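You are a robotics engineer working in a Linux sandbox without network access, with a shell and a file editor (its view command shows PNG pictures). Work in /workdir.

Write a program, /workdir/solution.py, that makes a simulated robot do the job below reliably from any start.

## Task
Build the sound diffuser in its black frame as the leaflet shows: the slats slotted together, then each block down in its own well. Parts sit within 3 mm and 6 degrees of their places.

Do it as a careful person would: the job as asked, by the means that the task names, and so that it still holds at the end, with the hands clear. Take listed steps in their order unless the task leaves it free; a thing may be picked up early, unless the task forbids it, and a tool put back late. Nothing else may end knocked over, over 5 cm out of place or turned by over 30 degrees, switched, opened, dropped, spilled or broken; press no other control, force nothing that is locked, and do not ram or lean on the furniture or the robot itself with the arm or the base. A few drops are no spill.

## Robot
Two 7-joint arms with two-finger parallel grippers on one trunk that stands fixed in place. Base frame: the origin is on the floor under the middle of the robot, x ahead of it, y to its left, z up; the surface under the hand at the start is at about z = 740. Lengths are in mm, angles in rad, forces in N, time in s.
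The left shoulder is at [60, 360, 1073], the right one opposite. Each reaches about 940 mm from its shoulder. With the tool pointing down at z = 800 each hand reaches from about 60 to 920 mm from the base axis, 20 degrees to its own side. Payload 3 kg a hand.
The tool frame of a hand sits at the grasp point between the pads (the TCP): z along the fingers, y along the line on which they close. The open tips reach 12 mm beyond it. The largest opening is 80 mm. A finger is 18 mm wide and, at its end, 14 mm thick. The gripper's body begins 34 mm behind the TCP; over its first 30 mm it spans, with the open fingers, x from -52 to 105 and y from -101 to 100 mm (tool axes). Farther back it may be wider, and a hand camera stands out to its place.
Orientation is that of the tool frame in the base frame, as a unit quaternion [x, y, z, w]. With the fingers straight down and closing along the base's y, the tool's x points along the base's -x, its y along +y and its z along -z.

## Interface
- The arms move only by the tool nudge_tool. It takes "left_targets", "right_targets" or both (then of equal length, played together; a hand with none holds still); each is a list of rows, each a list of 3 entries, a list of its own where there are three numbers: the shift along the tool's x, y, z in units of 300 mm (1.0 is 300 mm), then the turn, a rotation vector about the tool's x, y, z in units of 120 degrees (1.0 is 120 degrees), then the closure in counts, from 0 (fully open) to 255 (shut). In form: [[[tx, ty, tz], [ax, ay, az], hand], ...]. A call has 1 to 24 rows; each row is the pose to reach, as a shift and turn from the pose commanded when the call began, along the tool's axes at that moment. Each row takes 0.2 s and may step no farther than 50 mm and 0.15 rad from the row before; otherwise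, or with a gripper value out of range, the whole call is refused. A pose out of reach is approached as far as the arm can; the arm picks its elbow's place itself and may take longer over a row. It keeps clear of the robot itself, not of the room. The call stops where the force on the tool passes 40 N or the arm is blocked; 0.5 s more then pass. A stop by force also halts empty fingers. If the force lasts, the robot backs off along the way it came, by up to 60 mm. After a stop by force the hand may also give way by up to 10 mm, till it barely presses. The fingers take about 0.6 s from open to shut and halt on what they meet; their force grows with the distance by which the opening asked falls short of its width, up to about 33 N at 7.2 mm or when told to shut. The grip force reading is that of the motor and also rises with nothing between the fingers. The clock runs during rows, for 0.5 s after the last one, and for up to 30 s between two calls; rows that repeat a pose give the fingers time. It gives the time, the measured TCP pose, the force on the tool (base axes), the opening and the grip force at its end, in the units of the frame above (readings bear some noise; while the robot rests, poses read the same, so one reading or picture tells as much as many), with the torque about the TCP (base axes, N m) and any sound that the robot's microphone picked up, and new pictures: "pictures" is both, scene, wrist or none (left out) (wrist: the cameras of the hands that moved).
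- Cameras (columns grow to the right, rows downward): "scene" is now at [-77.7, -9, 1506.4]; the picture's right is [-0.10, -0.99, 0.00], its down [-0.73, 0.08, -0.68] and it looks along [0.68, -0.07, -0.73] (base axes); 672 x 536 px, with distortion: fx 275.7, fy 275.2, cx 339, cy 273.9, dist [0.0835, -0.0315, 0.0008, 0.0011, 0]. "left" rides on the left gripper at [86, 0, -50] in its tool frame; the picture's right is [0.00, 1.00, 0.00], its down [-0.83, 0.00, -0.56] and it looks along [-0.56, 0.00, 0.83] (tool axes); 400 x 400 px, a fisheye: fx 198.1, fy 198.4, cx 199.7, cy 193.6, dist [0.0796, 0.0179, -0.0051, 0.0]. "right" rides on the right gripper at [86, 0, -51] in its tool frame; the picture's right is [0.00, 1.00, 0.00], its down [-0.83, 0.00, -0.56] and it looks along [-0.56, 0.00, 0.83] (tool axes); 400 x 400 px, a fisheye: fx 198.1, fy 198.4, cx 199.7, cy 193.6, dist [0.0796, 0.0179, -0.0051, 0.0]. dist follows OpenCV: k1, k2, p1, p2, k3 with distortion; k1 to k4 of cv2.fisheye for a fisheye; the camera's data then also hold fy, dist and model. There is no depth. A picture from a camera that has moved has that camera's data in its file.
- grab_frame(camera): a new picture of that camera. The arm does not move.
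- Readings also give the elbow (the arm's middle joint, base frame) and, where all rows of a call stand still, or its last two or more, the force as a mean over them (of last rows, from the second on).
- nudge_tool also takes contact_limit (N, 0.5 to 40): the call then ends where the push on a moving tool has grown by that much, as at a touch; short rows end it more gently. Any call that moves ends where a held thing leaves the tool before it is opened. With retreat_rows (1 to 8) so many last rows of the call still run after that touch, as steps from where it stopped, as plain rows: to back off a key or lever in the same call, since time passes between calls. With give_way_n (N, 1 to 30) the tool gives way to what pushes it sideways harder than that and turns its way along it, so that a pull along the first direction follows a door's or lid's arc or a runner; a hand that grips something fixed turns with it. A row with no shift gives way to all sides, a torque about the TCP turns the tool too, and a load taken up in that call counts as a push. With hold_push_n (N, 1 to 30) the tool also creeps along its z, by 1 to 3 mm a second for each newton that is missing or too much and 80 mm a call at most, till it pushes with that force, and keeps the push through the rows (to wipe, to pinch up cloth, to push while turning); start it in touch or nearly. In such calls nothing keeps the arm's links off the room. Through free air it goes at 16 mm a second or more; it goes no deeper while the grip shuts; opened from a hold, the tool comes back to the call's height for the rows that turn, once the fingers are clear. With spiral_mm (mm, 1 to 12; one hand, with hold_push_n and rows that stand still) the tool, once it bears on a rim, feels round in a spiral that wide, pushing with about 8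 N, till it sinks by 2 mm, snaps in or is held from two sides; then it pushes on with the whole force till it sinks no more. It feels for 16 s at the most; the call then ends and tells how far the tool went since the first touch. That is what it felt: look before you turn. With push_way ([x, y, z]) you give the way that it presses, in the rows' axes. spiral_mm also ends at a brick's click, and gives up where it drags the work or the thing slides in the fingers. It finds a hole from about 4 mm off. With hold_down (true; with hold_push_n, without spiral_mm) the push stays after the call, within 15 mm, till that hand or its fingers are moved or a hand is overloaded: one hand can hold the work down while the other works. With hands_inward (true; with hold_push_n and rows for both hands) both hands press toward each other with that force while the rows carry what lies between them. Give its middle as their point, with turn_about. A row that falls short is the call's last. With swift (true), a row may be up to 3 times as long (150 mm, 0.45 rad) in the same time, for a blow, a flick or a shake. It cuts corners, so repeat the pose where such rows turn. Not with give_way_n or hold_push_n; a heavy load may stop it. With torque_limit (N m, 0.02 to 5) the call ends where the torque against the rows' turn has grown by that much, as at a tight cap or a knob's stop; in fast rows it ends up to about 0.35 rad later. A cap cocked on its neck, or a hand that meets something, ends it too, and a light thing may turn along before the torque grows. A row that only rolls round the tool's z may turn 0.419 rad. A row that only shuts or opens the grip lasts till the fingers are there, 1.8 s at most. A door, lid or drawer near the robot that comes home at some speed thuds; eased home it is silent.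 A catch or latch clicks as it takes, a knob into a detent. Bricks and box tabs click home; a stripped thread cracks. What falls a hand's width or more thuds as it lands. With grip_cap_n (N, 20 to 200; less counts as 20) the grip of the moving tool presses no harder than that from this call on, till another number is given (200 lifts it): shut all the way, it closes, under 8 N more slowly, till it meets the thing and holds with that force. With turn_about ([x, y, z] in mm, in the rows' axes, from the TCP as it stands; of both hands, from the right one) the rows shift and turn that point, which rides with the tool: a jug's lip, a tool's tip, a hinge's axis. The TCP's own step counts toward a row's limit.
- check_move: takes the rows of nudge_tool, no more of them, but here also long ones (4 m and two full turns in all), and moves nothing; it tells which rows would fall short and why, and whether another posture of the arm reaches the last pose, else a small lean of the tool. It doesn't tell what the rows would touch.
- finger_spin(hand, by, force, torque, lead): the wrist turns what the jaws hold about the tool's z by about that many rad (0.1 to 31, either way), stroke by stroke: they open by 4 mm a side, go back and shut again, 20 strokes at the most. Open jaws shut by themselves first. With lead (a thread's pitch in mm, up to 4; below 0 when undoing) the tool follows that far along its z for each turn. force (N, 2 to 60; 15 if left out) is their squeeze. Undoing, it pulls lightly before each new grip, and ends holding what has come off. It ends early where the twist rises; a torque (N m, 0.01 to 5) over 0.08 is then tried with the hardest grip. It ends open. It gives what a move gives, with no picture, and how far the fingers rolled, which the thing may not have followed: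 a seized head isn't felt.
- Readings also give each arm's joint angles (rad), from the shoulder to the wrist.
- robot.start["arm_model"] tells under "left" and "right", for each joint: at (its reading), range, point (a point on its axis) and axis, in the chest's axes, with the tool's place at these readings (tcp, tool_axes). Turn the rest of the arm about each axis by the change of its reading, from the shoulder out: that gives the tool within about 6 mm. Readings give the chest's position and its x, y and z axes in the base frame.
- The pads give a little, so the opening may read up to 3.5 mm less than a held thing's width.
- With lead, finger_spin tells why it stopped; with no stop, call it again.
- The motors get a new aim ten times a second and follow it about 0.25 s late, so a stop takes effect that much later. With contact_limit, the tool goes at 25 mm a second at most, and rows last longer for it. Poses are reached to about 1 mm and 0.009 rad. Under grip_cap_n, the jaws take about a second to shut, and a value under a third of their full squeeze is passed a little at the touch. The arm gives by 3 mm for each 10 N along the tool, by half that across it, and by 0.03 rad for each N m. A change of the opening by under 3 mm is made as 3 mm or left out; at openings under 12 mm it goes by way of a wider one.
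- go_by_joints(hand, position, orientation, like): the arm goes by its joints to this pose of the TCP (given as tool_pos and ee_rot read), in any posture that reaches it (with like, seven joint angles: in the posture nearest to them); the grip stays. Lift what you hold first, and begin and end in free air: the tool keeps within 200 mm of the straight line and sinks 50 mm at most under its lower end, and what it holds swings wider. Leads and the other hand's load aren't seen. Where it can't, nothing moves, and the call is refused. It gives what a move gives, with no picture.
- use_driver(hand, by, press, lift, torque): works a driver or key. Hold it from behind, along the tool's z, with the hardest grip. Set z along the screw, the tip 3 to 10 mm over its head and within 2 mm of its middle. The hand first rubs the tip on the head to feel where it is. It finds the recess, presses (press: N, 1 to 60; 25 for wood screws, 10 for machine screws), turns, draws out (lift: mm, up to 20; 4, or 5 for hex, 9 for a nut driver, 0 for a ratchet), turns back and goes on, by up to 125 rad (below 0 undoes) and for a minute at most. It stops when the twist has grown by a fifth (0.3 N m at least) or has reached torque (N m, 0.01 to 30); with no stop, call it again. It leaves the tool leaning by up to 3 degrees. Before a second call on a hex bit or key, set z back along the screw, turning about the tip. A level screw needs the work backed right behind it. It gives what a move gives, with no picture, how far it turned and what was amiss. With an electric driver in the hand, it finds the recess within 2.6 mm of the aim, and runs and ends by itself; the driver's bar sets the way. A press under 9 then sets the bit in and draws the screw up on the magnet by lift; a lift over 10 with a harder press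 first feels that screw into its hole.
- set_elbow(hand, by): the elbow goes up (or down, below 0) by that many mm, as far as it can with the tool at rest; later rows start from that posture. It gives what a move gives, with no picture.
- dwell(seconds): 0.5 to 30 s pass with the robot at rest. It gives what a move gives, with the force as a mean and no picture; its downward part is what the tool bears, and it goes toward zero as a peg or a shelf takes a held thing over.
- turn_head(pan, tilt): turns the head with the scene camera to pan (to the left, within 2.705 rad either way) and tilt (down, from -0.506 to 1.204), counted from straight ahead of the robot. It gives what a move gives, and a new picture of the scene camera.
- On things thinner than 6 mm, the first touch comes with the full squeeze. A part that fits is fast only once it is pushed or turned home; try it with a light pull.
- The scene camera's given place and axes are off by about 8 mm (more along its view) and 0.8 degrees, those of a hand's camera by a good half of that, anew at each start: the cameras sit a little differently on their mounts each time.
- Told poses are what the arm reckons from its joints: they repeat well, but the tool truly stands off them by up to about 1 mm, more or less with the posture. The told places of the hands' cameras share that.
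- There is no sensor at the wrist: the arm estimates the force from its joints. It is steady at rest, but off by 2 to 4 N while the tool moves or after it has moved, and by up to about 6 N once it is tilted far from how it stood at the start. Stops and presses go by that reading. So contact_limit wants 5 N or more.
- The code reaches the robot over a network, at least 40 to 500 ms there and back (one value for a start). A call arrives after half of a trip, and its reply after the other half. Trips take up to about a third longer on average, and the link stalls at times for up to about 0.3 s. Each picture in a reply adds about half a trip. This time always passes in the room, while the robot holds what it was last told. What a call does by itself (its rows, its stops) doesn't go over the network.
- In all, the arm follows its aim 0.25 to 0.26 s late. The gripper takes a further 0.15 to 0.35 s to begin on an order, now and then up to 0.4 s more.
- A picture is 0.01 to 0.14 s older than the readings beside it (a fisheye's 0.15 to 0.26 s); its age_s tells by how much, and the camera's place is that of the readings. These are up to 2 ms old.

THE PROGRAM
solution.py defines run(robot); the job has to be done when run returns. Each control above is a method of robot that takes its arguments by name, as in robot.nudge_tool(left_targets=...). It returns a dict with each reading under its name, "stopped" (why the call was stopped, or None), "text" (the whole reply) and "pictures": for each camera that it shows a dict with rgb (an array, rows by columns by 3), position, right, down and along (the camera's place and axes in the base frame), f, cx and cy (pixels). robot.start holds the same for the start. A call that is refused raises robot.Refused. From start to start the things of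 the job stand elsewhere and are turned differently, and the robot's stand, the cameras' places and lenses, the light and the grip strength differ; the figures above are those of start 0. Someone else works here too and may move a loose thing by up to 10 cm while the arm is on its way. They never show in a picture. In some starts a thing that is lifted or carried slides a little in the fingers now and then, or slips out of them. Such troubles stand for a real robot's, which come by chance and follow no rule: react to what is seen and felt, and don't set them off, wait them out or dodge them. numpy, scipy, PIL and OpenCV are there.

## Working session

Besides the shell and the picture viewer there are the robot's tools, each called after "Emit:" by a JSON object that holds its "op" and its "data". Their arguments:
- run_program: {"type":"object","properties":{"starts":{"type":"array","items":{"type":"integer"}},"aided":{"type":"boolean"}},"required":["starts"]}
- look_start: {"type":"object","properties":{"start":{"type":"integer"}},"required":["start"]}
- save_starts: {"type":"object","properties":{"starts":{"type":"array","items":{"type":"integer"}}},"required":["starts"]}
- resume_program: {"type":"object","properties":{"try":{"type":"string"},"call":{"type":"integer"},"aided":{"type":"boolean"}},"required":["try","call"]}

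Start 0 reads:
time_s: 0.0
left_tool_pos: [643.1, 146.0, 1030.8]
left_ee_rot: [0.0, 1.0, 0.0, 0.0]
left_contact_force: [0.0, 0.0, 0.0]
left_torque: [0.0, 0.0, 0.0]
left_gripper_width: 80.0
left_gripper_force: 0.1
left_joint angles: [0.276, 0.255, 0.082, 1.841, -0.023, 1.047, 0.368]
left_elbow: [211.0, 309.8, 1358.0]
right_tool_pos: [631.8, -301.7, 1004.3]
right_ee_rot: [0.002, 1.0, 0.0, 0.0]
right_contact_force: [0.0, 0.0, 0.0]
right_torque: [0.0, 0.0, 0.0]
right_gripper_width: 80.0
right_gripper_force: 0.2
right_joint angles: [0.082, 0.15, 0.019, 2.056, -0.003, 0.935, 0.106]
right_elbow: [188.0, -347.9, 1373.1]
chest position: [-0.0, 0.2, 1073.0]
chest axes: [[1.0, 0.0, 0.0], [0.0, 1.0, 0.0], [0.0, 0.0, 1.0]]
head pan, tilt: [-0.103, 0.822]
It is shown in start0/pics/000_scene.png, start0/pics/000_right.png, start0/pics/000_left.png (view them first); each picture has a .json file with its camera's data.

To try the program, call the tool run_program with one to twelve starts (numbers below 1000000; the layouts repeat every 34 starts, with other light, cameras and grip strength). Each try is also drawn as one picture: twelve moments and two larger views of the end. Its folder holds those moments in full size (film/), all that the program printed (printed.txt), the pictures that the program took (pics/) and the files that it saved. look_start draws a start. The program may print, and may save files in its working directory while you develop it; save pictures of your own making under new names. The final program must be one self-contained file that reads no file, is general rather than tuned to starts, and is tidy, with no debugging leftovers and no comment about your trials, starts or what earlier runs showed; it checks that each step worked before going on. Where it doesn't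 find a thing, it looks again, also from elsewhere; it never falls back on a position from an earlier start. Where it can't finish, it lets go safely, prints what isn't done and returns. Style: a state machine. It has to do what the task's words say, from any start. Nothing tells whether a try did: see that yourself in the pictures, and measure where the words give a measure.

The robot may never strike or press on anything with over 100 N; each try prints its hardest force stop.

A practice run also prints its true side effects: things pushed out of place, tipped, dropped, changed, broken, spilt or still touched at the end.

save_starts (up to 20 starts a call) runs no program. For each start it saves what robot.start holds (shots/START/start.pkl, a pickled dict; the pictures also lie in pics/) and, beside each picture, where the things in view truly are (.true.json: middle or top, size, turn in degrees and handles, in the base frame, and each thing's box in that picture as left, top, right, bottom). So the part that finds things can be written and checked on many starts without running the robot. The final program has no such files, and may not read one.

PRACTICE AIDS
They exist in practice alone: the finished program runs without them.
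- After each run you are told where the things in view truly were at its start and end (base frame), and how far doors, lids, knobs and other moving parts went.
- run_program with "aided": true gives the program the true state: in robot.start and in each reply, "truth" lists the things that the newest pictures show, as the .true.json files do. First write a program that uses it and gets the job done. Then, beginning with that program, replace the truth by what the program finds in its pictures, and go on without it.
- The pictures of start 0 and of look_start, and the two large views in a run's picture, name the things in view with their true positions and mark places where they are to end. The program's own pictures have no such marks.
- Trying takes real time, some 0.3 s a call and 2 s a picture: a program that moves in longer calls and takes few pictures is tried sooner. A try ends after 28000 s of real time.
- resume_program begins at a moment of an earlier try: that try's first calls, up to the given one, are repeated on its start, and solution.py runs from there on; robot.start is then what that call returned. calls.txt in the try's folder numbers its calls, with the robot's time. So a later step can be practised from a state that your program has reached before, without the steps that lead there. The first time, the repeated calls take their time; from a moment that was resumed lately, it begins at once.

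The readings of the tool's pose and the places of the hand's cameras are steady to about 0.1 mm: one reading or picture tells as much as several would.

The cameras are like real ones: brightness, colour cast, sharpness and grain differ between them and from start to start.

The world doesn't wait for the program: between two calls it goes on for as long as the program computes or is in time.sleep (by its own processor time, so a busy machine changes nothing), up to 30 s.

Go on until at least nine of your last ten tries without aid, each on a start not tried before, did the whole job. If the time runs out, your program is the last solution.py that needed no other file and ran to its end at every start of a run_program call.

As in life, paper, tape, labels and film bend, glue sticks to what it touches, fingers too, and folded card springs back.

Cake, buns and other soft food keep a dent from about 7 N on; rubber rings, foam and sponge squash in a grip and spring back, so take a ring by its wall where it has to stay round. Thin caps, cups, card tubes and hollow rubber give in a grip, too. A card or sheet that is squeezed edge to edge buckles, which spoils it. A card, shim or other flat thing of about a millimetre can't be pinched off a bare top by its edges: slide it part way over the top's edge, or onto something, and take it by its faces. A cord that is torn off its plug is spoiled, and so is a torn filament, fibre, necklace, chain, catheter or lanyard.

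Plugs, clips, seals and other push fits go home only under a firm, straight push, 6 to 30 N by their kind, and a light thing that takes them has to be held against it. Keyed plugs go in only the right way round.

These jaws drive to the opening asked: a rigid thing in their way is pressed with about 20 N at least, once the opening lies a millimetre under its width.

```bash
cd /workdir; ls -laR . | head -50; cat start0/pics/*.json; nproc; free -g; python3 -V
```

```text
.:
total 16
drwxr-xr-x  4 agent agent 4096 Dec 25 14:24 .
drwxr-xr-x 22 root  root  4096 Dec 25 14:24 ..
drwxr-xr-x  2 agent agent 4096 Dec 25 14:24 pics
drwxr-xr-x  3 agent agent 4096 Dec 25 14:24 start0

./pics:
total 8
drwxr-xr-x 2 agent agent 4096 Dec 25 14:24 .
drwxr-xr-x 4 agent agent 4096 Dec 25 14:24 ..

./start0:
total 12
drwxr-xr-x 3 agent agent 4096 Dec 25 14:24 .
drwxr-xr-x 4 agent agent 4096 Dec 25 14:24 ..
drwxr-xr-x 2 agent agent 4096 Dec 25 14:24 pics

./start0/pics:
total 976
drwxr-xr-x 2 agent agent   4096 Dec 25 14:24 .
drwxr-xr-x 3 agent agent   4096 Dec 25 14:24 ..
-rw-r--r-- 1 agent agent    266 Jan  1  1970 000_left.json
-rw-r--r-- 1 agent agent 228239 Jan  1  1970 000_left.png
-rw-r--r-- 1 agent agent    268 Jan  1  1970 000_right.json
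-rw-r--r-- 1 agent agent 246728 Jan  1  1970 000_right.png
-rw-r--r-- 1 agent agent    272 Jan  1  1970 000_scene.json
-rw-r--r-- 1 agent agent 498425 Jan  1  1970 000_scene.png
{"position": [558.0, 146.1, 1081.1], "right": [-0.0011, 1.0, -0.0006], "down": [0.8277, 0.0012, 0.5613], "along": [0.5613, 0.0001, -0.8277], "f": 198.1, "cx": 199.7, "cy": 193.6, "fy": 198.4, "dist": [0.0796, 0.0179, -0.0051, 0.0], "model": "fisheye", "age_s": 0.24}{"position": [545.5, -301.7, 1055.4], "right": [0.0036, 1.0, 0.0008], "down": [0.8281, -0.0034, 0.5606], "along": [0.5606, -0.0013, -0.8281], "f": 198.1, "cx": 199.7, "cy": 193.6, "fy": 198.4, "dist": [0.0796, 0.0179, -0.0051, 0.0], "model": "fisheye", "age_s": 0.186}{"position": [-77.7, -9.0, 1506.4], "right": [-0.1033, -0.9947, 0.0], "down": [-0.7287, 0.0757, -0.6806], "along": [0.677, -0.0703, -0.7326], "f": 275.7, "cx": 339.0, "cy": 273.9, "fy": 275.2, "dist": [0.0835, -0.0315, 0.0008, 0.0011, 0], "model": "radial", "age_s": 0.12}2
               total        used        free      shared  buff/cache   available
Mem:               3           0           3           0           0           3
Swap:              0           0           0
Python 3.13.15
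```

View /workdir/start0/pics/000_scene.png

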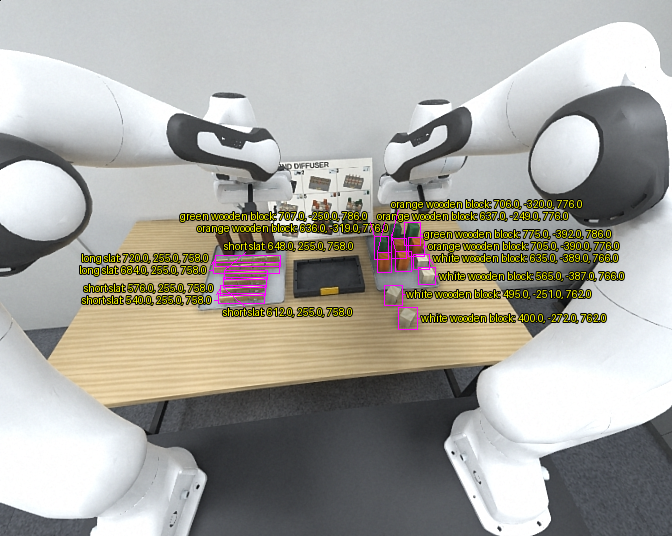

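View /workdir/start0/pics/000_right.png

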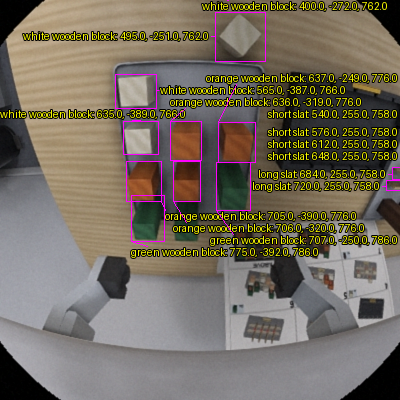

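View /workdir/start0/pics/000_left.png

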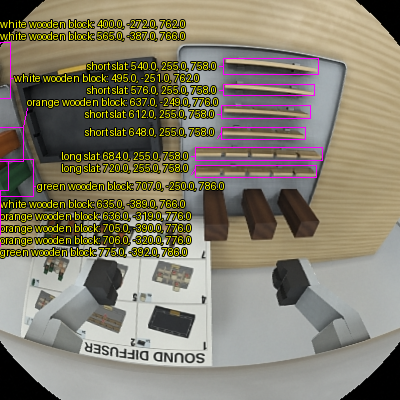

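Emit:
{"op": "save_starts", "data": {"starts": [0,1,2,3,4,5,6,7,8,9,10,11,12,13,14,15,16,17,18,19]}}

```text
shots/0: start.pkl, pics/000_scene.true.json, pics/000_right.true.json, pics/000_left.true.json
shots/1: start.pkl, pics/000_scene.true.json, pics/000_right.true.json, pics/000_left.true.json
shots/2: start.pkl, pics/000_scene.true.json, pics/000_right.true.json, pics/000_left.true.json
shots/3: start.pkl, pics/000_scene.true.json, pics/000_right.true.json, pics/000_left.true.json
shots/4: start.pkl, pics/000_scene.true.json, pics/000_right.true.json, pics/000_left.true.json
shots/5: start.pkl, pics/000_scene.true.json, pics/000_right.true.json, pics/000_left.true.json
shots/6: start.pkl, pics/000_scene.true.json, pics/000_right.true.json, pics/000_left.true.json
shots/7: start.pkl, pics/000_scene.true.json, pics/000_right.true.json, pics/000_left.true.json
shots/8: start.pkl, pics/000_scene.true.json, pics/000_right.true.json, pics/000_left.true.json
shots/9: start.pkl, pics/000_scene.true.json, pics/000_right.true.json, pics/000_left.true.json
shots/10: start.pkl, pics/000_scene.true.json, pics/000_right.true.json, pics/000_left.true.json
shots/11: start.pkl, pics/000_scene.true.json, pics/000_right.true.json, pics/000_left.true.json
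shots/12: start.pkl, pics/000_scene.true.json, pics/000_right.true.json, pics/000_left.true.json
shots/13: start.pkl, pics/000_scene.true.json, pics/000_right.true.json, pics/000_left.true.json
shots/14: start.pkl, pics/000_scene.true.json, pics/000_right.true.json, pics/000_left.true.json
shots/15: start.pkl, pics/000_scene.true.json, pics/000_right.true.json, pics/000_left.true.json
shots/16: start.pkl, pics/000_scene.true.json, pics/000_right.true.json, pics/000_left.true.json
shots/17: start.pkl, pics/000_scene.true.json, pics/000_right.true.json, pics/000_left.true.json
shots/18: start.pkl, pics/000_scene.true.json, pics/000_right.true.json, pics/000_left.true.json
shots/19: start.pkl, pics/000_scene.true.json, pics/000_right.true.json, pics/000_left.true.json
```

Emit:
{"op": "look_start", "data": {"start": 1}}

```text
time_s: 0.0
left_tool_pos: [680.8, 129.6, 1071.6]
left_ee_rot: [0.0, 1.0, 0.0, 0.0]
left_contact_force: [0.0, 0.0, 0.0]
left_torque: [0.0, 0.0, 0.0]
left_gripper_width: 80.0
left_gripper_force: 0.0
left_joint angles: [0.321, 0.354, 0.042, 1.588, -0.016, 1.199, 0.365]
left_elbow: [236.0, 298.0, 1340.9]
right_tool_pos: [410.0, -359.7, 1040.5]
right_ee_rot: [0.0, 1.0, 0.0, 0.0]
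right_contact_force: [0.0, 0.0, 0.0]
right_torque: [0.0, 0.0, 0.0]
right_gripper_width: 80.0
right_gripper_force: 0.0
right_joint angles: [-0.003, -0.592, 0.003, 2.721, 0.003, 1.011, 0.0]
right_elbow: [-47.0, -358.9, 1381.1]
chest position: [0.1, -0.1, 1072.8]
chest axes: [[1.0, 0.0004, 0.0], [-0.0004, 1.0, 0.0], [0.0, 0.0, 1.0]]
head pan, tilt: [-0.108, 0.812]
pictures: runs/002_start1/pics/000_scene.png, runs/002_start1/pics/000_right.png, runs/002_start1/pics/000_left.png
```

Emit:
{"op": "save_starts", "data": {"starts": [20,21,22,23,24,25,26,27,28,29,30,31,32,33]}}

```text
shots/20: start.pkl, pics/000_scene.true.json, pics/000_right.true.json, pics/000_left.true.json
shots/21: start.pkl, pics/000_scene.true.json, pics/000_right.true.json, pics/000_left.true.json
shots/22: start.pkl, pics/000_scene.true.json, pics/000_right.true.json, pics/000_left.true.json
shots/23: start.pkl, pics/000_scene.true.json, pics/000_right.true.json, pics/000_left.true.json
shots/24: start.pkl, pics/000_scene.true.json, pics/000_right.true.json, pics/000_left.true.json
shots/25: start.pkl, pics/000_scene.true.json, pics/000_right.true.json, pics/000_left.true.json
shots/26: start.pkl, pics/000_scene.true.json, pics/000_right.true.json, pics/000_left.true.json
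shots/27: start.pkl, pics/000_scene.true.json, pics/000_right.true.json, pics/000_left.true.json
shots/28: start.pkl, pics/000_scene.true.json, pics/000_right.true.json, pics/000_left.true.json
shots/29: start.pkl, pics/000_scene.true.json, pics/000_right.true.json, pics/000_left.true.json
shots/30: start.pkl, pics/000_scene.true.json, pics/000_right.true.json, pics/000_left.true.json
shots/31: start.pkl, pics/000_scene.true.json, pics/000_right.true.json, pics/000_left.true.json
shots/32: start.pkl, pics/000_scene.true.json, pics/000_right.true.json, pics/000_left.true.json
shots/33: start.pkl, pics/000_scene.true.json, pics/000_right.true.json, pics/000_left.true.json
```

```bash
cd /workdir; ls -R shots/0; cat shots/0/pics/000_scene.true.json; echo; python3 -c "
import pickle
s=pickle.load(open('shots/0/start.pkl','rb'))
for k,v in s.items():
    if k=='pictures':
        for c,p in v.items(): print(c,{a:(b if a!='rgb' else b.shape) for a,b in p.items()})
    else: print(k,':',v)
"
```

```text
shots/0:
pics
start.pkl

shots/0/pics:
000_left.json
000_left.png
000_left.true.json
000_right.json
000_right.png
000_right.true.json
000_scene.json
000_scene.png
000_scene.true.json
{"time_s": 0.0, "things": [{"name": "long slat", "centre": [684.0, 255.0, 758.0], "size": [231.0, 5.0, 28.0], "yaw": -90.0, "tilt": 0, "foot_top_z": [744.0, 772.0], "box": [213, 262, 279, 273]}, {"name": "long slat", "centre": [720.0, 255.0, 758.0], "size": [231.0, 5.0, 28.0], "yaw": -90.0, "tilt": 0, "foot_top_z": [744.0, 772.0], "box": [215, 255, 280, 266]}, {"name": "short slat", "centre": [540.0, 255.0, 758.0], "size": [141.0, 5.0, 28.0], "yaw": -90.0, "tilt": 0, "foot_top_z": [744.0, 772.0], "box": [218, 293, 264, 303]}, {"name": "short slat", "centre": [576.0, 255.0, 758.0], "size": [141.0,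 5.0, 28.0], "yaw": -90.0, "tilt": 0, "foot_top_z": [744.0, 772.0], "box": [220, 285, 265, 295]}, {"name": "short slat", "centre": [612.0, 255.0, 758.0], "size": [141.0, 5.0, 28.0], "yaw": -90.0, "tilt": 0, "foot_top_z": [744.0, 772.0], "box": [223, 277, 266, 287]}, {"name": "short slat", "centre": [648.0, 255.0, 758.0], "size": [141.0, 5.0, 28.0], "yaw": -90.0, "tilt": 0, "foot_top_z": [744.0, 772.0], "box": [224, 270, 267, 279]}, {"name": "white wooden block", "centre": [565.0, -387.0, 766.0], "size": [38.0, 38.0, 45.0], "yaw": -91.0, "tilt": 0, "foot_top_z": [744.0, 789.0], "box": [418, 267, 435, 284]}, {"name": "white wooden block", "centre": [400.0, -272.0, 762.0], "size": [38.0, 38.0, 45.0], "yaw": -42.0, "tilt": 0, "foot_top_z": [740.0, 785.0], "box": [398, 307, 417, 329]}, {"name": "white wooden block", "centre": [495.0, -251.0, 762.0], "size": [38.0, 38.0, 45.0], "yaw": 53.0, "tilt": 0, "foot_top_z": [740.0, 785.0], "box": [384, 285, 402, 305]}, {"name": "white wooden block", "centre": [635.0, -389.0, 766.0], "size": [38.0, 38.0, 45.0], "yaw": -91.0, "tilt": 0, "foot_top_z": [744.0, 789.0], "box": [413, 254, 429, 269]}, {"name": "orange wooden block", "centre": [636.0, -319.0, 776.0], "size": [38.0, 38.0, 65.0], "yaw": -91.0, "tilt": 0, "foot_top_z": [744.0, 809.0], "box": [395, 251, 411, 271]}, {"name": "orange wooden block", "centre": [637.0, -249.0, 776.0], "size": [38.0, 38.0, 65.0], "yaw": -91.0, "tilt": 0, "foot_top_z": [744.0, 809.0], "box": [377, 252, 391, 272]}, {"name": "orange wooden block", "centre": [705.0, -390.0, 776.0], "size": [38.0, 38.0, 65.0], "yaw": -91.0, "tilt": 0, "foot_top_z": [744.0, 809.0], "box": [408, 237, 424, 256]}, {"name": "orange wooden block", "centre": [706.0, -320.0, 776.0], "size": [38.0, 38.0, 65.0], "yaw": -91.0, "tilt": 0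, "foot_top_z": [744.0, 809.0], "box": [391, 238, 406, 258]}, {"name": "green wooden block", "centre": [707.0, -250.0, 786.0], "size": [38.0, 38.0, 85.0], "yaw": -91.0, "tilt": 0, "foot_top_z": [744.0, 829.0], "box": [374, 236, 388, 259]}, {"name": "green wooden block", "centre": [775.0, -392.0, 786.0], "size": [38.0, 38.0, 85.0], "yaw": -91.0, "tilt": 0, "foot_top_z": [744.0, 829.0], "box": [404, 222, 420, 245]}]}
stopped : None
text : time_s: 0.0
left_tool_pos: [643.1, 146.0, 1030.8]
left_ee_rot: [0.0, 1.0, 0.0, 0.0]
left_contact_force: [0.0, 0.0, 0.0]
left_torque: [0.0, 0.0, 0.0]
left_gripper_width: 80.0
left_gripper_force: 0.1
left_joint angles: [0.276, 0.255, 0.082, 1.841, -0.023, 1.047, 0.368]
left_elbow: [211.0, 309.8, 1358.0]
right_tool_pos: [631.8, -301.7, 1004.3]
right_ee_rot: [0.002, 1.0, 0.0, 0.0]
right_contact_force: [0.0, 0.0, 0.0]
right_torque: [0.0, 0.0, 0.0]
right_gripper_width: 80.0
right_gripper_force: 0.2
right_joint angles: [0.082, 0.15, 0.019, 2.056, -0.003, 0.935, 0.106]
right_elbow: [188.0, -347.9, 1373.1]
chest position: [-0.0, 0.2, 1073.0]
chest axes: [[1.0, 0.0, 0.0], [0.0, 1.0, 0.0], [0.0, 0.0, 1.0]]
head pan, tilt: [-0.103, 0.822]
time_s : 0.0
left_tool_pos : [643.1, 146.0, 1030.8]
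left_ee_rot : [0.0, 1.0, 0.0, 0.0]
left_contact_force : [0.0, 0.0, 0.0]
left_torque : [0.0, 0.0, 0.0]
left_gripper_width : 80.0
left_gripper_force : 0.1
left_joint angles : [0.276, 0.255, 0.082, 1.841, -0.023, 1.047, 0.368]
left_elbow : [211.0, 309.8, 1358.0]
right_tool_pos : [631.8, -301.7, 1004.3]
right_ee_rot : [0.002, 1.0, 0.0, 0.0]
right_contact_force : [0.0, 0.0, 0.0]
right_torque : [0.0, 0.0, 0.0]
right_gripper_width : 80.0
right_gripper_force : 0.2
right_joint angles : [0.082, 0.15, 0.019, 2.056, -0.003, 0.935, 0.106]
right_elbow : [188.0, -347.9, 1373.1]
chest position : [-0.0, 0.2, 1073.0]
chest axes : [[1.0, 0.0, 0.0], [0.0, 1.0, 0.0], [0.0, 0.0, 1.0]]
head pan, tilt : [-0.103, 0.822]
scene {'position': array([ -77.7,   -9. , 1506.4]), 'right': array([-0.1033, -0.9947,  0.    ]), 'down': array([-0.7287,  0.0757, -0.6806]), 'along': array([ 0.677 , -0.0703, -0.7326]), 'f': 275.7, 'cx': 339.0, 'cy': 273.9, 'fy': 275.2, 'dist': array([ 0.0835, -0.0315,  0.0008,  0.0011,  0.    ]), 'model': 'radial', 'age_s': 0.12, 'rgb': (536, 672, 3)}
right {'position': array([ 545.5, -301.7, 1055.4]), 'right': array([3.6e-03, 1.0e+00, 8.0e-04]), 'down': array([ 0.8281, -0.0034,  0.5606]), 'along': array([ 0.5606, -0.0013, -0.8281]), 'f': 198.1, 'cx': 199.7, 'cy': 193.6, 'fy': 198.4, 'dist': array([ 0.0796,  0.0179, -0.0051,  0.    ]), 'model': 'fisheye', 'age_s': 0.186, 'rgb': (400, 400, 3)}
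left {'position': array([ 558. ,  146.1, 1081.1]), 'right': array([-1.1e-03,  1.0e+00, -6.0e-04]), 'down': array([0.8277, 0.0012, 0.5613]), 'along': array([ 5.613e-01,  1.000e-04, -8.277e-01]), 'f': 198.1, 'cx': 199.7, 'cy': 193.6, 'fy': 198.4, 'dist': array([ 0.0796,  0.0179, -0.0051,  0.    ]), 'model': 'fisheye', 'age_s': 0.24, 'rgb': (400, 400, 3)}
arm_model : {'left': {'at': [0.27524, 0.25447, 0.08255, 1.84045, -0.02304, 1.04772, 0.36739], 'range': [[-2.86234, 2.86234], [-1.72788, 1.72788], [-2.86234, 2.86234], [0.10472, 3.03687], [-2.86234, 2.86234], [-0.57596, 3.12414], [-3.64774, 2.07694]], 'point': [[60.0, 360.0, 0.0], [60.0, 360.0, 0.0], [136.6, 338.4, 305.8], [211.3, 310.2, 285.1], [560.9, 177.9, 164.7], [560.9, 177.9, 164.7], [643.0, 146.3, 57.7]], 'axis': [[0.0, 0.0, -1.0], [0.2718, 0.9624, 0.0], [-0.2423, 0.0684, -0.9678], [0.3476, 0.9374, -0.0207], [-0.8085, 0.3108, 0.4997], [0.3584, 0.9336, -0.0008], [0.0004, 0.0007, 1.0]], 'slides': [False, False, False, False, False, False, False], 'tcp': [643.0, 146.2, -42.3], 'tool_axes': [[-1.0, -0.0009, 0.0004], [-0.0009, 1.0, -0.0007], [-0.0004, -0.0007, -1.0]]}, 'right': {'at': [0.08255, 0.1501, 0.01937, 2.05617, -0.00262, 0.93619, 0.10647], 'range': [[-2.86234, 2.86234], [-1.72788, 1.72788], [-2.86234, 2.86234], [0.10472, 3.03687], [-2.86234, 2.86234], [-0.57596, 3.12414], [-3.64774, 2.07694]], 'point': [[60.0, -360.0, 0.0], [60.0, -360.0, 0.0], [107.1, -356.1, 312.4], [188.3, -347.8, 300.1], [544.4, -311.0, 138.6], [544.4, -311.0, 138.6], [631.8, -301.9, 31.5]], 'axis': [[0.0, 0.0, 1.0], [-0.0824, 0.9966, 0.0], [0.1491, 0.0123, 0.9888], [-0.1014, 0.9948, 0.0029], [0.8005, 0.0833, -0.5935], [-0.103, 0.9947, 0.0007], [-0.0008, 0.0006, -1.0]], 'slides': [False, False, False, False, False, False, False], 'tcp': [631.7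, -301.8, -68.5], 'tool_axes': [[-1.0, 0.0034, 0.0008], [0.0034, 1.0, 0.0006], [-0.0008, 0.0006, -1.0]]}}
```

View /workdir/runs/002_start1/pics/000_scene.png

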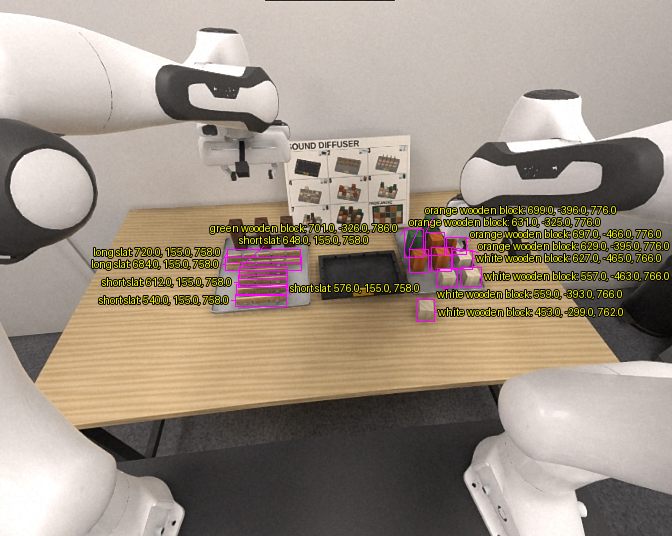

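```bash
cd /workdir; mkdir -p tmp; cat > tmp/sheet.py <<'E'
import pickle,cv2,numpy as np
for g in range(3):
    ims=[]
    for s in range(g*12,g*12+12):
        if s>33: ims.append(np.zeros_like(ims[0])); continue
        st=pickle.load(open(f'shots/{s}/start.pkl','rb'))
        im=st['pictures']['scene']['rgb'][120:370,150:530][:,:,::-1].copy()
        im=cv2.resize(im,None,fx=1.5,fy=1.5,interpolation=cv2.INTER_CUBIC)
        cv2.putText(im,str(s),(5,25),0,0.8,(0,0,255),2)
        ims.append(im)
    cv2.imwrite(f'tmp/sheet{g}.png',np.vstack([np.hstack(ims[i*3:i*3+3]) for i in range(4)]))
E
python3 tmp/sheet.py; python3 - <<'E'
import json
for s in range(34):
    seen={}
    for c in ('scene','left','right'):
        for t in json.load(open(f'/workdir/shots/{s}/pics/000_{c}.true.json'))['things']:
            seen[(t['name'],tuple(t['centre']))]=t
    print(s,len(seen), ' | '.join(f"{k[0][:5]} {k[1][0]:.0f},{k[1][1]:.0f},{k[1][2]:.0f} y{t['yaw']:.0f}" for k,t in seen.items()))
E
```

```text
0 16 long  684,255,758 y-90 | long  720,255,758 y-90 | short 540,255,758 y-90 | short 576,255,758 y-90 | short 612,255,758 y-90 | short 648,255,758 y-90 | white 565,-387,766 y-91 | white 400,-272,762 y-42 | white 495,-251,762 y53 | white 635,-389,766 y-91 | orang 636,-319,776 y-91 | orang 637,-249,776 y-91 | orang 705,-390,776 y-91 | orang 706,-320,776 y-91 | green 707,-250,786 y-91 | green 775,-392,786 y-91
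1 16 long  684,155,758 y-90 | long  720,155,758 y-90 | short 540,155,758 y-90 | short 576,155,758 y-90 | short 612,155,758 y-90 | short 648,155,758 y-90 | white 557,-463,766 y-91 | white 559,-393,766 y-91 | white 453,-299,762 y76 | white 627,-465,766 y-91 | orang 629,-395,776 y-91 | orang 631,-325,776 y-91 | orang 697,-466,776 y-91 | orang 699,-396,776 y-91 | green 701,-326,786 y-91 | green 767,-468,786 y-91
2 16 long  734,305,758 y-90 | long  770,305,758 y-90 | short 590,305,758 y-90 | short 626,305,758 y-90 | short 662,305,758 y-90 | short 698,305,758 y-90 | white 612,-330,766 y-90 | white 467,-242,762 y-180 | white 462,-167,762 y-110 | white 682,-330,766 y-90 | orang 682,-260,776 y-90 | orang 682,-190,776 y-90 | orang 752,-330,776 y-90 | orang 752,-260,776 y-90 | green 752,-190,786 y-90 | green 822,-330,786 y-90
3 16 long  734,355,758 y-90 | long  770,355,758 y-90 | short 590,355,758 y-90 | short 626,355,758 y-90 | short 662,355,758 y-90 | short 698,355,758 y-90 | white 612,-267,766 y-92 | white 506,-155,762 y33 | white 527,-67,762 y-15 | white 682,-269,766 y-92 | orang 684,-199,776 y-92 | orang 686,-129,776 y-92 | orang 752,-271,776 y-92 | orang 754,-201,776 y-92 | green 756,-131,786 y-92 | green 822,-273,786 y-92
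4 16 long  684,255,758 y-90 | long  720,255,758 y-90 | short 540,255,758 y-90 | short 576,255,758 y-90 | short 612,255,758 y-90 | short 648,255,758 y-90 | white 551,-361,766 y-94 | white 556,-291,766 y-94 | white 452,-310,762 y-56 | white 621,-366,766 y-94 | orang 626,-296,776 y-94 | orang 630,-226,776 y-94 | orang 691,-371,776 y-94 | orang 695,-301,776 y-94 | green 700,-231,786 y-94 | green 760,-376,786 y-94
5 16 long  684,355,758 y-90 | long  720,355,758 y-90 | short 540,355,758 y-90 | short 576,355,758 y-90 | short 612,355,758 y-90 | short 648,355,758 y-90 | white 555,-275,766 y-90 | white 483,-85,762 y4 | white 402,-139,762 y99 | white 625,-275,766 y-90 | orang 625,-205,776 y-90 | orang 625,-135,776 y-90 | orang 695,-275,776 y-90 | orang 695,-205,776 y-90 | green 695,-135,786 y-90 | green 765,-275,786 y-90
6 16 long  734,255,758 y-90 | long  770,255,758 y-90 | short 590,255,758 y-90 | short 626,255,758 y-90 | short 662,255,758 y-90 | short 698,255,758 y-90 | white 605,-375,766 y-90 | white 443,-244,762 y87 | white 514,-264,762 y130 | white 675,-375,766 y-90 | orang 675,-305,776 y-90 | orang 675,-235,776 y-90 | orang 745,-375,776 y-90 | orang 745,-305,776 y-90 | green 745,-235,786 y-90 | green 815,-375,786 y-90
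7 16 long  734,155,758 y-90 | long  770,155,758 y-90 | short 590,155,758 y-90 | short 626,155,758 y-90 | short 662,155,758 y-90 | short 698,155,758 y-90 | white 605,-475,766 y-90 | white 441,-340,762 y98 | white 539,-305,762 y151 | white 675,-475,766 y-90 | orang 675,-405,776 y-90 | orang 675,-335,776 y-90 | orang 745,-475,776 y-90 | orang 745,-405,776 y-90 | green 745,-335,786 y-90 | green 815,-475,786 y-90
8 16 long  784,255,758 y-90 | long  820,255,758 y-90 | short 640,255,758 y-90 | short 676,255,758 y-90 | short 712,255,758 y-90 | short 748,255,758 y-90 | white 655,-375,766 y-90 | white 514,-180,762 y-166 | white 509,-245,762 y-114 | white 725,-375,766 y-90 | orang 725,-305,776 y-90 | orang 725,-235,776 y-90 | orang 795,-375,776 y-90 | orang 795,-305,776 y-90 | green 795,-235,786 y-90 | green 865,-375,786 y-90
9 16 long  684,255,758 y-90 | long  720,255,758 y-90 | short 540,255,758 y-90 | short 576,255,758 y-90 | short 612,255,758 y-90 | short 648,255,758 y-90 | white 565,-381,766 y-89 | white 411,-226,762 y142 | white 577,-278,766 y-23 | white 635,-380,766 y-89 | orang 635,-310,776 y-89 | orang 634,-240,776 y-89 | orang 705,-379,776 y-89 | orang 705,-309,776 y-89 | green 704,-239,786 y-89 | green 775,-379,786 y-89
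10 16 long  784,205,758 y-90 | long  820,205,758 y-90 | short 640,205,758 y-90 | short 676,205,758 y-90 | short 712,205,758 y-90 | short 748,205,758 y-90 | white 655,-425,766 y-90 | white 559,-281,762 y113 | white 484,-292,762 y-59 | white 725,-425,766 y-90 | orang 725,-355,776 y-90 | orang 725,-285,776 y-90 | orang 795,-425,776 y-90 | orang 795,-355,776 y-90 | green 795,-285,786 y-90 | green 865,-425,786 y-90
11 16 long  684,305,758 y-90 | long  720,305,758 y-90 | short 540,305,758 y-90 | short 576,305,758 y-90 | short 612,305,758 y-90 | short 648,305,758 y-90 | white 555,-325,766 y-90 | white 400,-119,762 y-106 | white 469,-204,762 y94 | white 625,-325,766 y-90 | orang 625,-255,776 y-90 | orang 625,-185,776 y-90 | orang 695,-325,776 y-90 | orang 695,-255,776 y-90 | green 695,-185,786 y-90 | green 765,-325,786 y-90
12 16 long  684,155,758 y-90 | long  720,155,758 y-90 | short 540,155,758 y-90 | short 576,155,758 y-90 | short 612,155,758 y-90 | short 648,155,758 y-90 | white 556,-470,766 y-88 | white 477,-298,762 y-136 | white 403,-400,762 y-42 | white 626,-467,766 y-88 | orang 624,-397,776 y-88 | orang 622,-327,776 y-88 | orang 696,-465,776 y-88 | orang 694,-395,776 y-88 | green 692,-325,786 y-88 | green 766,-463,786 y-88
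13 16 long  684,305,758 y-90 | long  720,305,758 y-90 | short 540,305,758 y-90 | short 576,305,758 y-90 | short 612,305,758 y-90 | short 648,305,758 y-90 | white 559,-353,766 y-85 | white 422,-167,762 y69 | white 561,-215,766 y108 | white 629,-347,766 y-85 | orang 623,-277,776 y-85 | orang 617,-207,776 y-85 | orang 699,-341,776 y-85 | orang 693,-271,776 y-85 | green 687,-201,786 y-85 | green 768,-335,786 y-85
14 16 long  734,205,758 y-90 | long  770,205,758 y-90 | short 590,205,758 y-90 | short 626,205,758 y-90 | short 662,205,758 y-90 | short 698,205,758 y-90 | white 614,-427,766 y-90 | white 616,-303,766 y-142 | white 505,-347,762 y120 | white 684,-428,766 y-90 | orang 684,-358,776 y-90 | orang 685,-288,776 y-90 | orang 754,-429,776 y-90 | orang 754,-359,776 y-90 | green 755,-289,786 y-90 | green 824,-429,786 y-90
15 16 long  734,305,758 y-90 | long  770,305,758 y-90 | short 590,305,758 y-90 | short 626,305,758 y-90 | short 662,305,758 y-90 | short 698,305,758 y-90 | white 613,-351,766 y-91 | white 446,-168,762 y-137 | white 520,-128,762 y-133 | white 683,-352,766 y-91 | orang 683,-282,776 y-91 | orang 684,-212,776 y-91 | orang 753,-353,776 y-91 | orang 753,-283,776 y-91 | green 754,-213,786 y-91 | green 823,-354,786 y-91
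16 16 long  684,205,758 y-90 | long  720,205,758 y-90 | short 540,205,758 y-90 | short 576,205,758 y-90 | short 612,205,758 y-90 | short 648,205,758 y-90 | white 561,-417,766 y-91 | white 553,-317,766 y37 | white 475,-250,762 y-42 | white 631,-418,766 y-91 | orang 632,-348,776 y-91 | orang 633,-278,776 y-91 | orang 701,-419,776 y-91 | orang 702,-349,776 y-91 | green 703,-279,786 y-91 | green 771,-420,786 y-91
17 16 long  734,205,758 y-90 | long  770,205,758 y-90 | short 590,205,758 y-90 | short 626,205,758 y-90 | short 662,205,758 y-90 | short 698,205,758 y-90 | white 605,-425,766 y-90 | white 479,-261,762 y46 | white 508,-361,762 y98 | white 675,-425,766 y-90 | orang 675,-355,776 y-90 | orang 675,-285,776 y-90 | orang 745,-425,776 y-90 | orang 745,-355,776 y-90 | green 745,-285,786 y-90 | green 815,-425,786 y-90
18 16 long  684,205,758 y-90 | long  720,205,758 y-90 | short 540,205,758 y-90 | short 576,205,758 y-90 | short 612,205,758 y-90 | short 648,205,758 y-90 | white 555,-425,766 y-90 | white 417,-336,762 y128 | white 561,-272,766 y-163 | white 625,-425,766 y-90 | orang 625,-355,776 y-90 | orang 625,-285,776 y-90 | orang 695,-425,776 y-90 | orang 695,-355,776 y-90 | green 695,-285,786 y-90 | green 765,-425,786 y-90
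19 16 long  734,255,758 y-90 | long  770,255,758 y-90 | short 590,255,758 y-90 | short 626,255,758 y-90 | short 662,255,758 y-90 | short 698,255,758 y-90 | white 616,-365,766 y-89 | white 426,-206,762 y-88 | white 624,-299,766 y-177 | white 686,-363,766 y-89 | orang 684,-293,776 y-89 | orang 683,-223,776 y-89 | orang 756,-362,776 y-89 | orang 754,-292,776 y-89 | green 753,-222,786 y-89 | green 826,-361,786 y-89
20 16 long  784,205,758 y-90 | long  820,205,758 y-90 | short 640,205,758 y-90 | short 676,205,758 y-90 | short 712,205,758 y-90 | short 748,205,758 y-90 | white 655,-425,766 y-90 | white 576,-328,762 y-111 | white 655,-285,766 y-90 | white 725,-425,766 y-90 | orang 725,-355,776 y-90 | orang 725,-285,776 y-90 | orang 795,-425,776 y-90 | orang 795,-355,776 y-90 | green 795,-285,786 y-90 | green 865,-425,786 y-90
21 16 long  684,255,758 y-90 | long  720,255,758 y-90 | short 540,255,758 y-90 | short 576,255,758 y-90 | short 612,255,758 y-90 | short 648,255,758 y-90 | white 555,-375,766 y-90 | white 489,-277,762 y173 | white 431,-213,762 y-37 | white 625,-375,766 y-90 | orang 625,-305,776 y-90 | orang 625,-235,776 y-90 | orang 695,-375,776 y-90 | orang 695,-305,776 y-90 | green 695,-235,786 y-90 | green 765,-375,786 y-90
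22 16 long  684,255,758 y-90 | long  720,255,758 y-90 | short 540,255,758 y-90 | short 576,255,758 y-90 | short 612,255,758 y-90 | short 648,255,758 y-90 | white 566,-416,766 y-85 | white 565,-263,766 y108 | white 456,-276,762 y-126 | white 636,-410,766 y-85 | orang 630,-341,776 y-85 | orang 624,-271,776 y-85 | orang 706,-405,776 y-85 | orang 700,-335,776 y-85 | green 694,-265,786 y-85 | green 775,-399,786 y-85
23 16 long  784,305,758 y-90 | long  820,305,758 y-90 | short 640,305,758 y-90 | short 676,305,758 y-90 | short 712,305,758 y-90 | short 748,305,758 y-90 | white 655,-325,766 y-90 | white 577,-153,762 y120 | white 545,-233,762 y-86 | white 725,-325,766 y-90 | orang 725,-255,776 y-90 | orang 725,-185,776 y-90 | orang 795,-325,776 y-90 | orang 795,-255,776 y-90 | green 795,-185,786 y-90 | green 865,-325,786 y-90
24 16 long  684,255,758 y-90 | long  720,255,758 y-90 | short 540,255,758 y-90 | short 576,255,758 y-90 | short 612,255,758 y-90 | short 648,255,758 y-90 | white 561,-367,766 y-91 | white 495,-220,762 y-81 | white 430,-320,762 y158 | white 631,-368,766 y-91 | orang 632,-298,776 y-91 | orang 633,-228,776 y-91 | orang 701,-369,776 y-91 | orang 702,-299,776 y-91 | green 703,-229,786 y-91 | green 771,-370,786 y-91
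25 16 long  734,255,758 y-90 | long  770,255,758 y-90 | short 590,255,758 y-90 | short 626,255,758 y-90 | short 662,255,758 y-90 | short 698,255,758 y-90 | white 605,-383,766 y-94 | white 492,-270,762 y46 | white 601,-274,766 y102 | white 674,-388,766 y-94 | orang 679,-319,776 y-94 | orang 684,-249,776 y-94 | orang 744,-393,776 y-94 | orang 749,-324,776 y-94 | green 754,-254,786 y-94 | green 814,-398,786 y-94
26 16 long  734,255,758 y-90 | long  770,255,758 y-90 | short 590,255,758 y-90 | short 626,255,758 y-90 | short 662,255,758 y-90 | short 698,255,758 y-90 | white 615,-367,766 y-91 | white 533,-242,762 y82 | white 626,-286,766 y68 | white 685,-368,766 y-91 | orang 686,-299,776 y-91 | orang 688,-229,776 y-91 | orang 755,-370,776 y-91 | orang 756,-300,776 y-91 | green 758,-230,786 y-91 | green 825,-371,786 y-91
27 16 long  784,155,758 y-90 | long  820,155,758 y-90 | short 640,155,758 y-90 | short 676,155,758 y-90 | short 712,155,758 y-90 | short 748,155,758 y-90 | white 658,-470,766 y-89 | white 556,-269,762 y93 | white 543,-335,762 y39 | white 728,-469,766 y-89 | orang 727,-399,776 y-89 | orang 727,-329,776 y-89 | orang 798,-469,776 y-89 | orang 797,-399,776 y-89 | green 797,-329,786 y-89 | green 868,-468,786 y-89
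28 16 long  684,305,758 y-90 | long  720,305,758 y-90 | short 540,305,758 y-90 | short 576,305,758 y-90 | short 612,305,758 y-90 | short 648,305,758 y-90 | white 555,-325,766 y-90 | white 418,-175,762 y-171 | white 488,-165,762 y112 | white 625,-325,766 y-90 | orang 625,-255,776 y-90 | orang 625,-185,776 y-90 | orang 695,-325,776 y-90 | orang 695,-255,776 y-90 | green 695,-185,786 y-90 | green 765,-325,786 y-90
29 16 long  734,205,758 y-90 | long  770,205,758 y-90 | short 590,205,758 y-90 | short 626,205,758 y-90 | short 662,205,758 y-90 | short 698,205,758 y-90 | white 603,-452,766 y-88 | white 463,-269,762 y-113 | white 524,-358,762 y-143 | white 672,-450,766 y-88 | orang 671,-380,776 y-88 | orang 669,-310,776 y-88 | orang 742,-448,776 y-88 | orang 741,-378,776 y-88 | green 739,-308,786 y-88 | green 813,-447,786 y-88
30 16 long  684,355,758 y-90 | long  720,355,758 y-90 | short 540,355,758 y-90 | short 576,355,758 y-90 | short 612,355,758 y-90 | short 648,355,758 y-90 | white 555,-275,766 y-90 | white 437,-208,762 y-36 | white 465,-138,762 y-170 | white 625,-275,766 y-90 | orang 625,-205,776 y-90 | orang 625,-135,776 y-90 | orang 695,-275,776 y-90 | orang 695,-205,776 y-90 | green 695,-135,786 y-90 | green 765,-275,786 y-90
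31 16 long  684,355,758 y-90 | long  720,355,758 y-90 | short 540,355,758 y-90 | short 576,355,758 y-90 | short 612,355,758 y-90 | short 648,355,758 y-90 | white 546,-293,766 y-92 | white 549,-194,766 y-120 | white 405,-81,762 y-103 | white 616,-295,766 y-92 | orang 618,-225,776 y-92 | orang 620,-155,776 y-92 | orang 686,-297,776 y-92 | orang 688,-227,776 y-92 | green 690,-157,786 y-92 | green 756,-299,786 y-92
32 16 long  684,305,758 y-90 | long  720,305,758 y-90 | short 540,305,758 y-90 | short 576,305,758 y-90 | short 612,305,758 y-90 | short 648,305,758 y-90 | white 555,-344,766 y-90 | white 555,-274,766 y-90 | white 433,-169,762 y-4 | white 625,-345,766 y-90 | orang 625,-275,776 y-90 | orang 625,-205,776 y-90 | orang 695,-345,776 y-90 | orang 695,-275,776 y-90 | green 695,-205,786 y-90 | green 765,-345,786 y-90
33 16 long  684,305,758 y-90 | long  720,305,758 y-90 | short 540,305,758 y-90 | short 576,305,758 y-90 | short 612,305,758 y-90 | short 648,305,758 y-90 | white 566,-338,766 y-89 | white 482,-123,762 y-2 | white 554,-260,766 y104 | white 636,-337,766 y-89 | orang 635,-267,776 y-89 | orang 634,-197,776 y-89 | orang 706,-337,776 y-89 | orang 705,-267,776 y-89 | green 704,-197,786 y-89 | green 776,-336,786 y-89
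```

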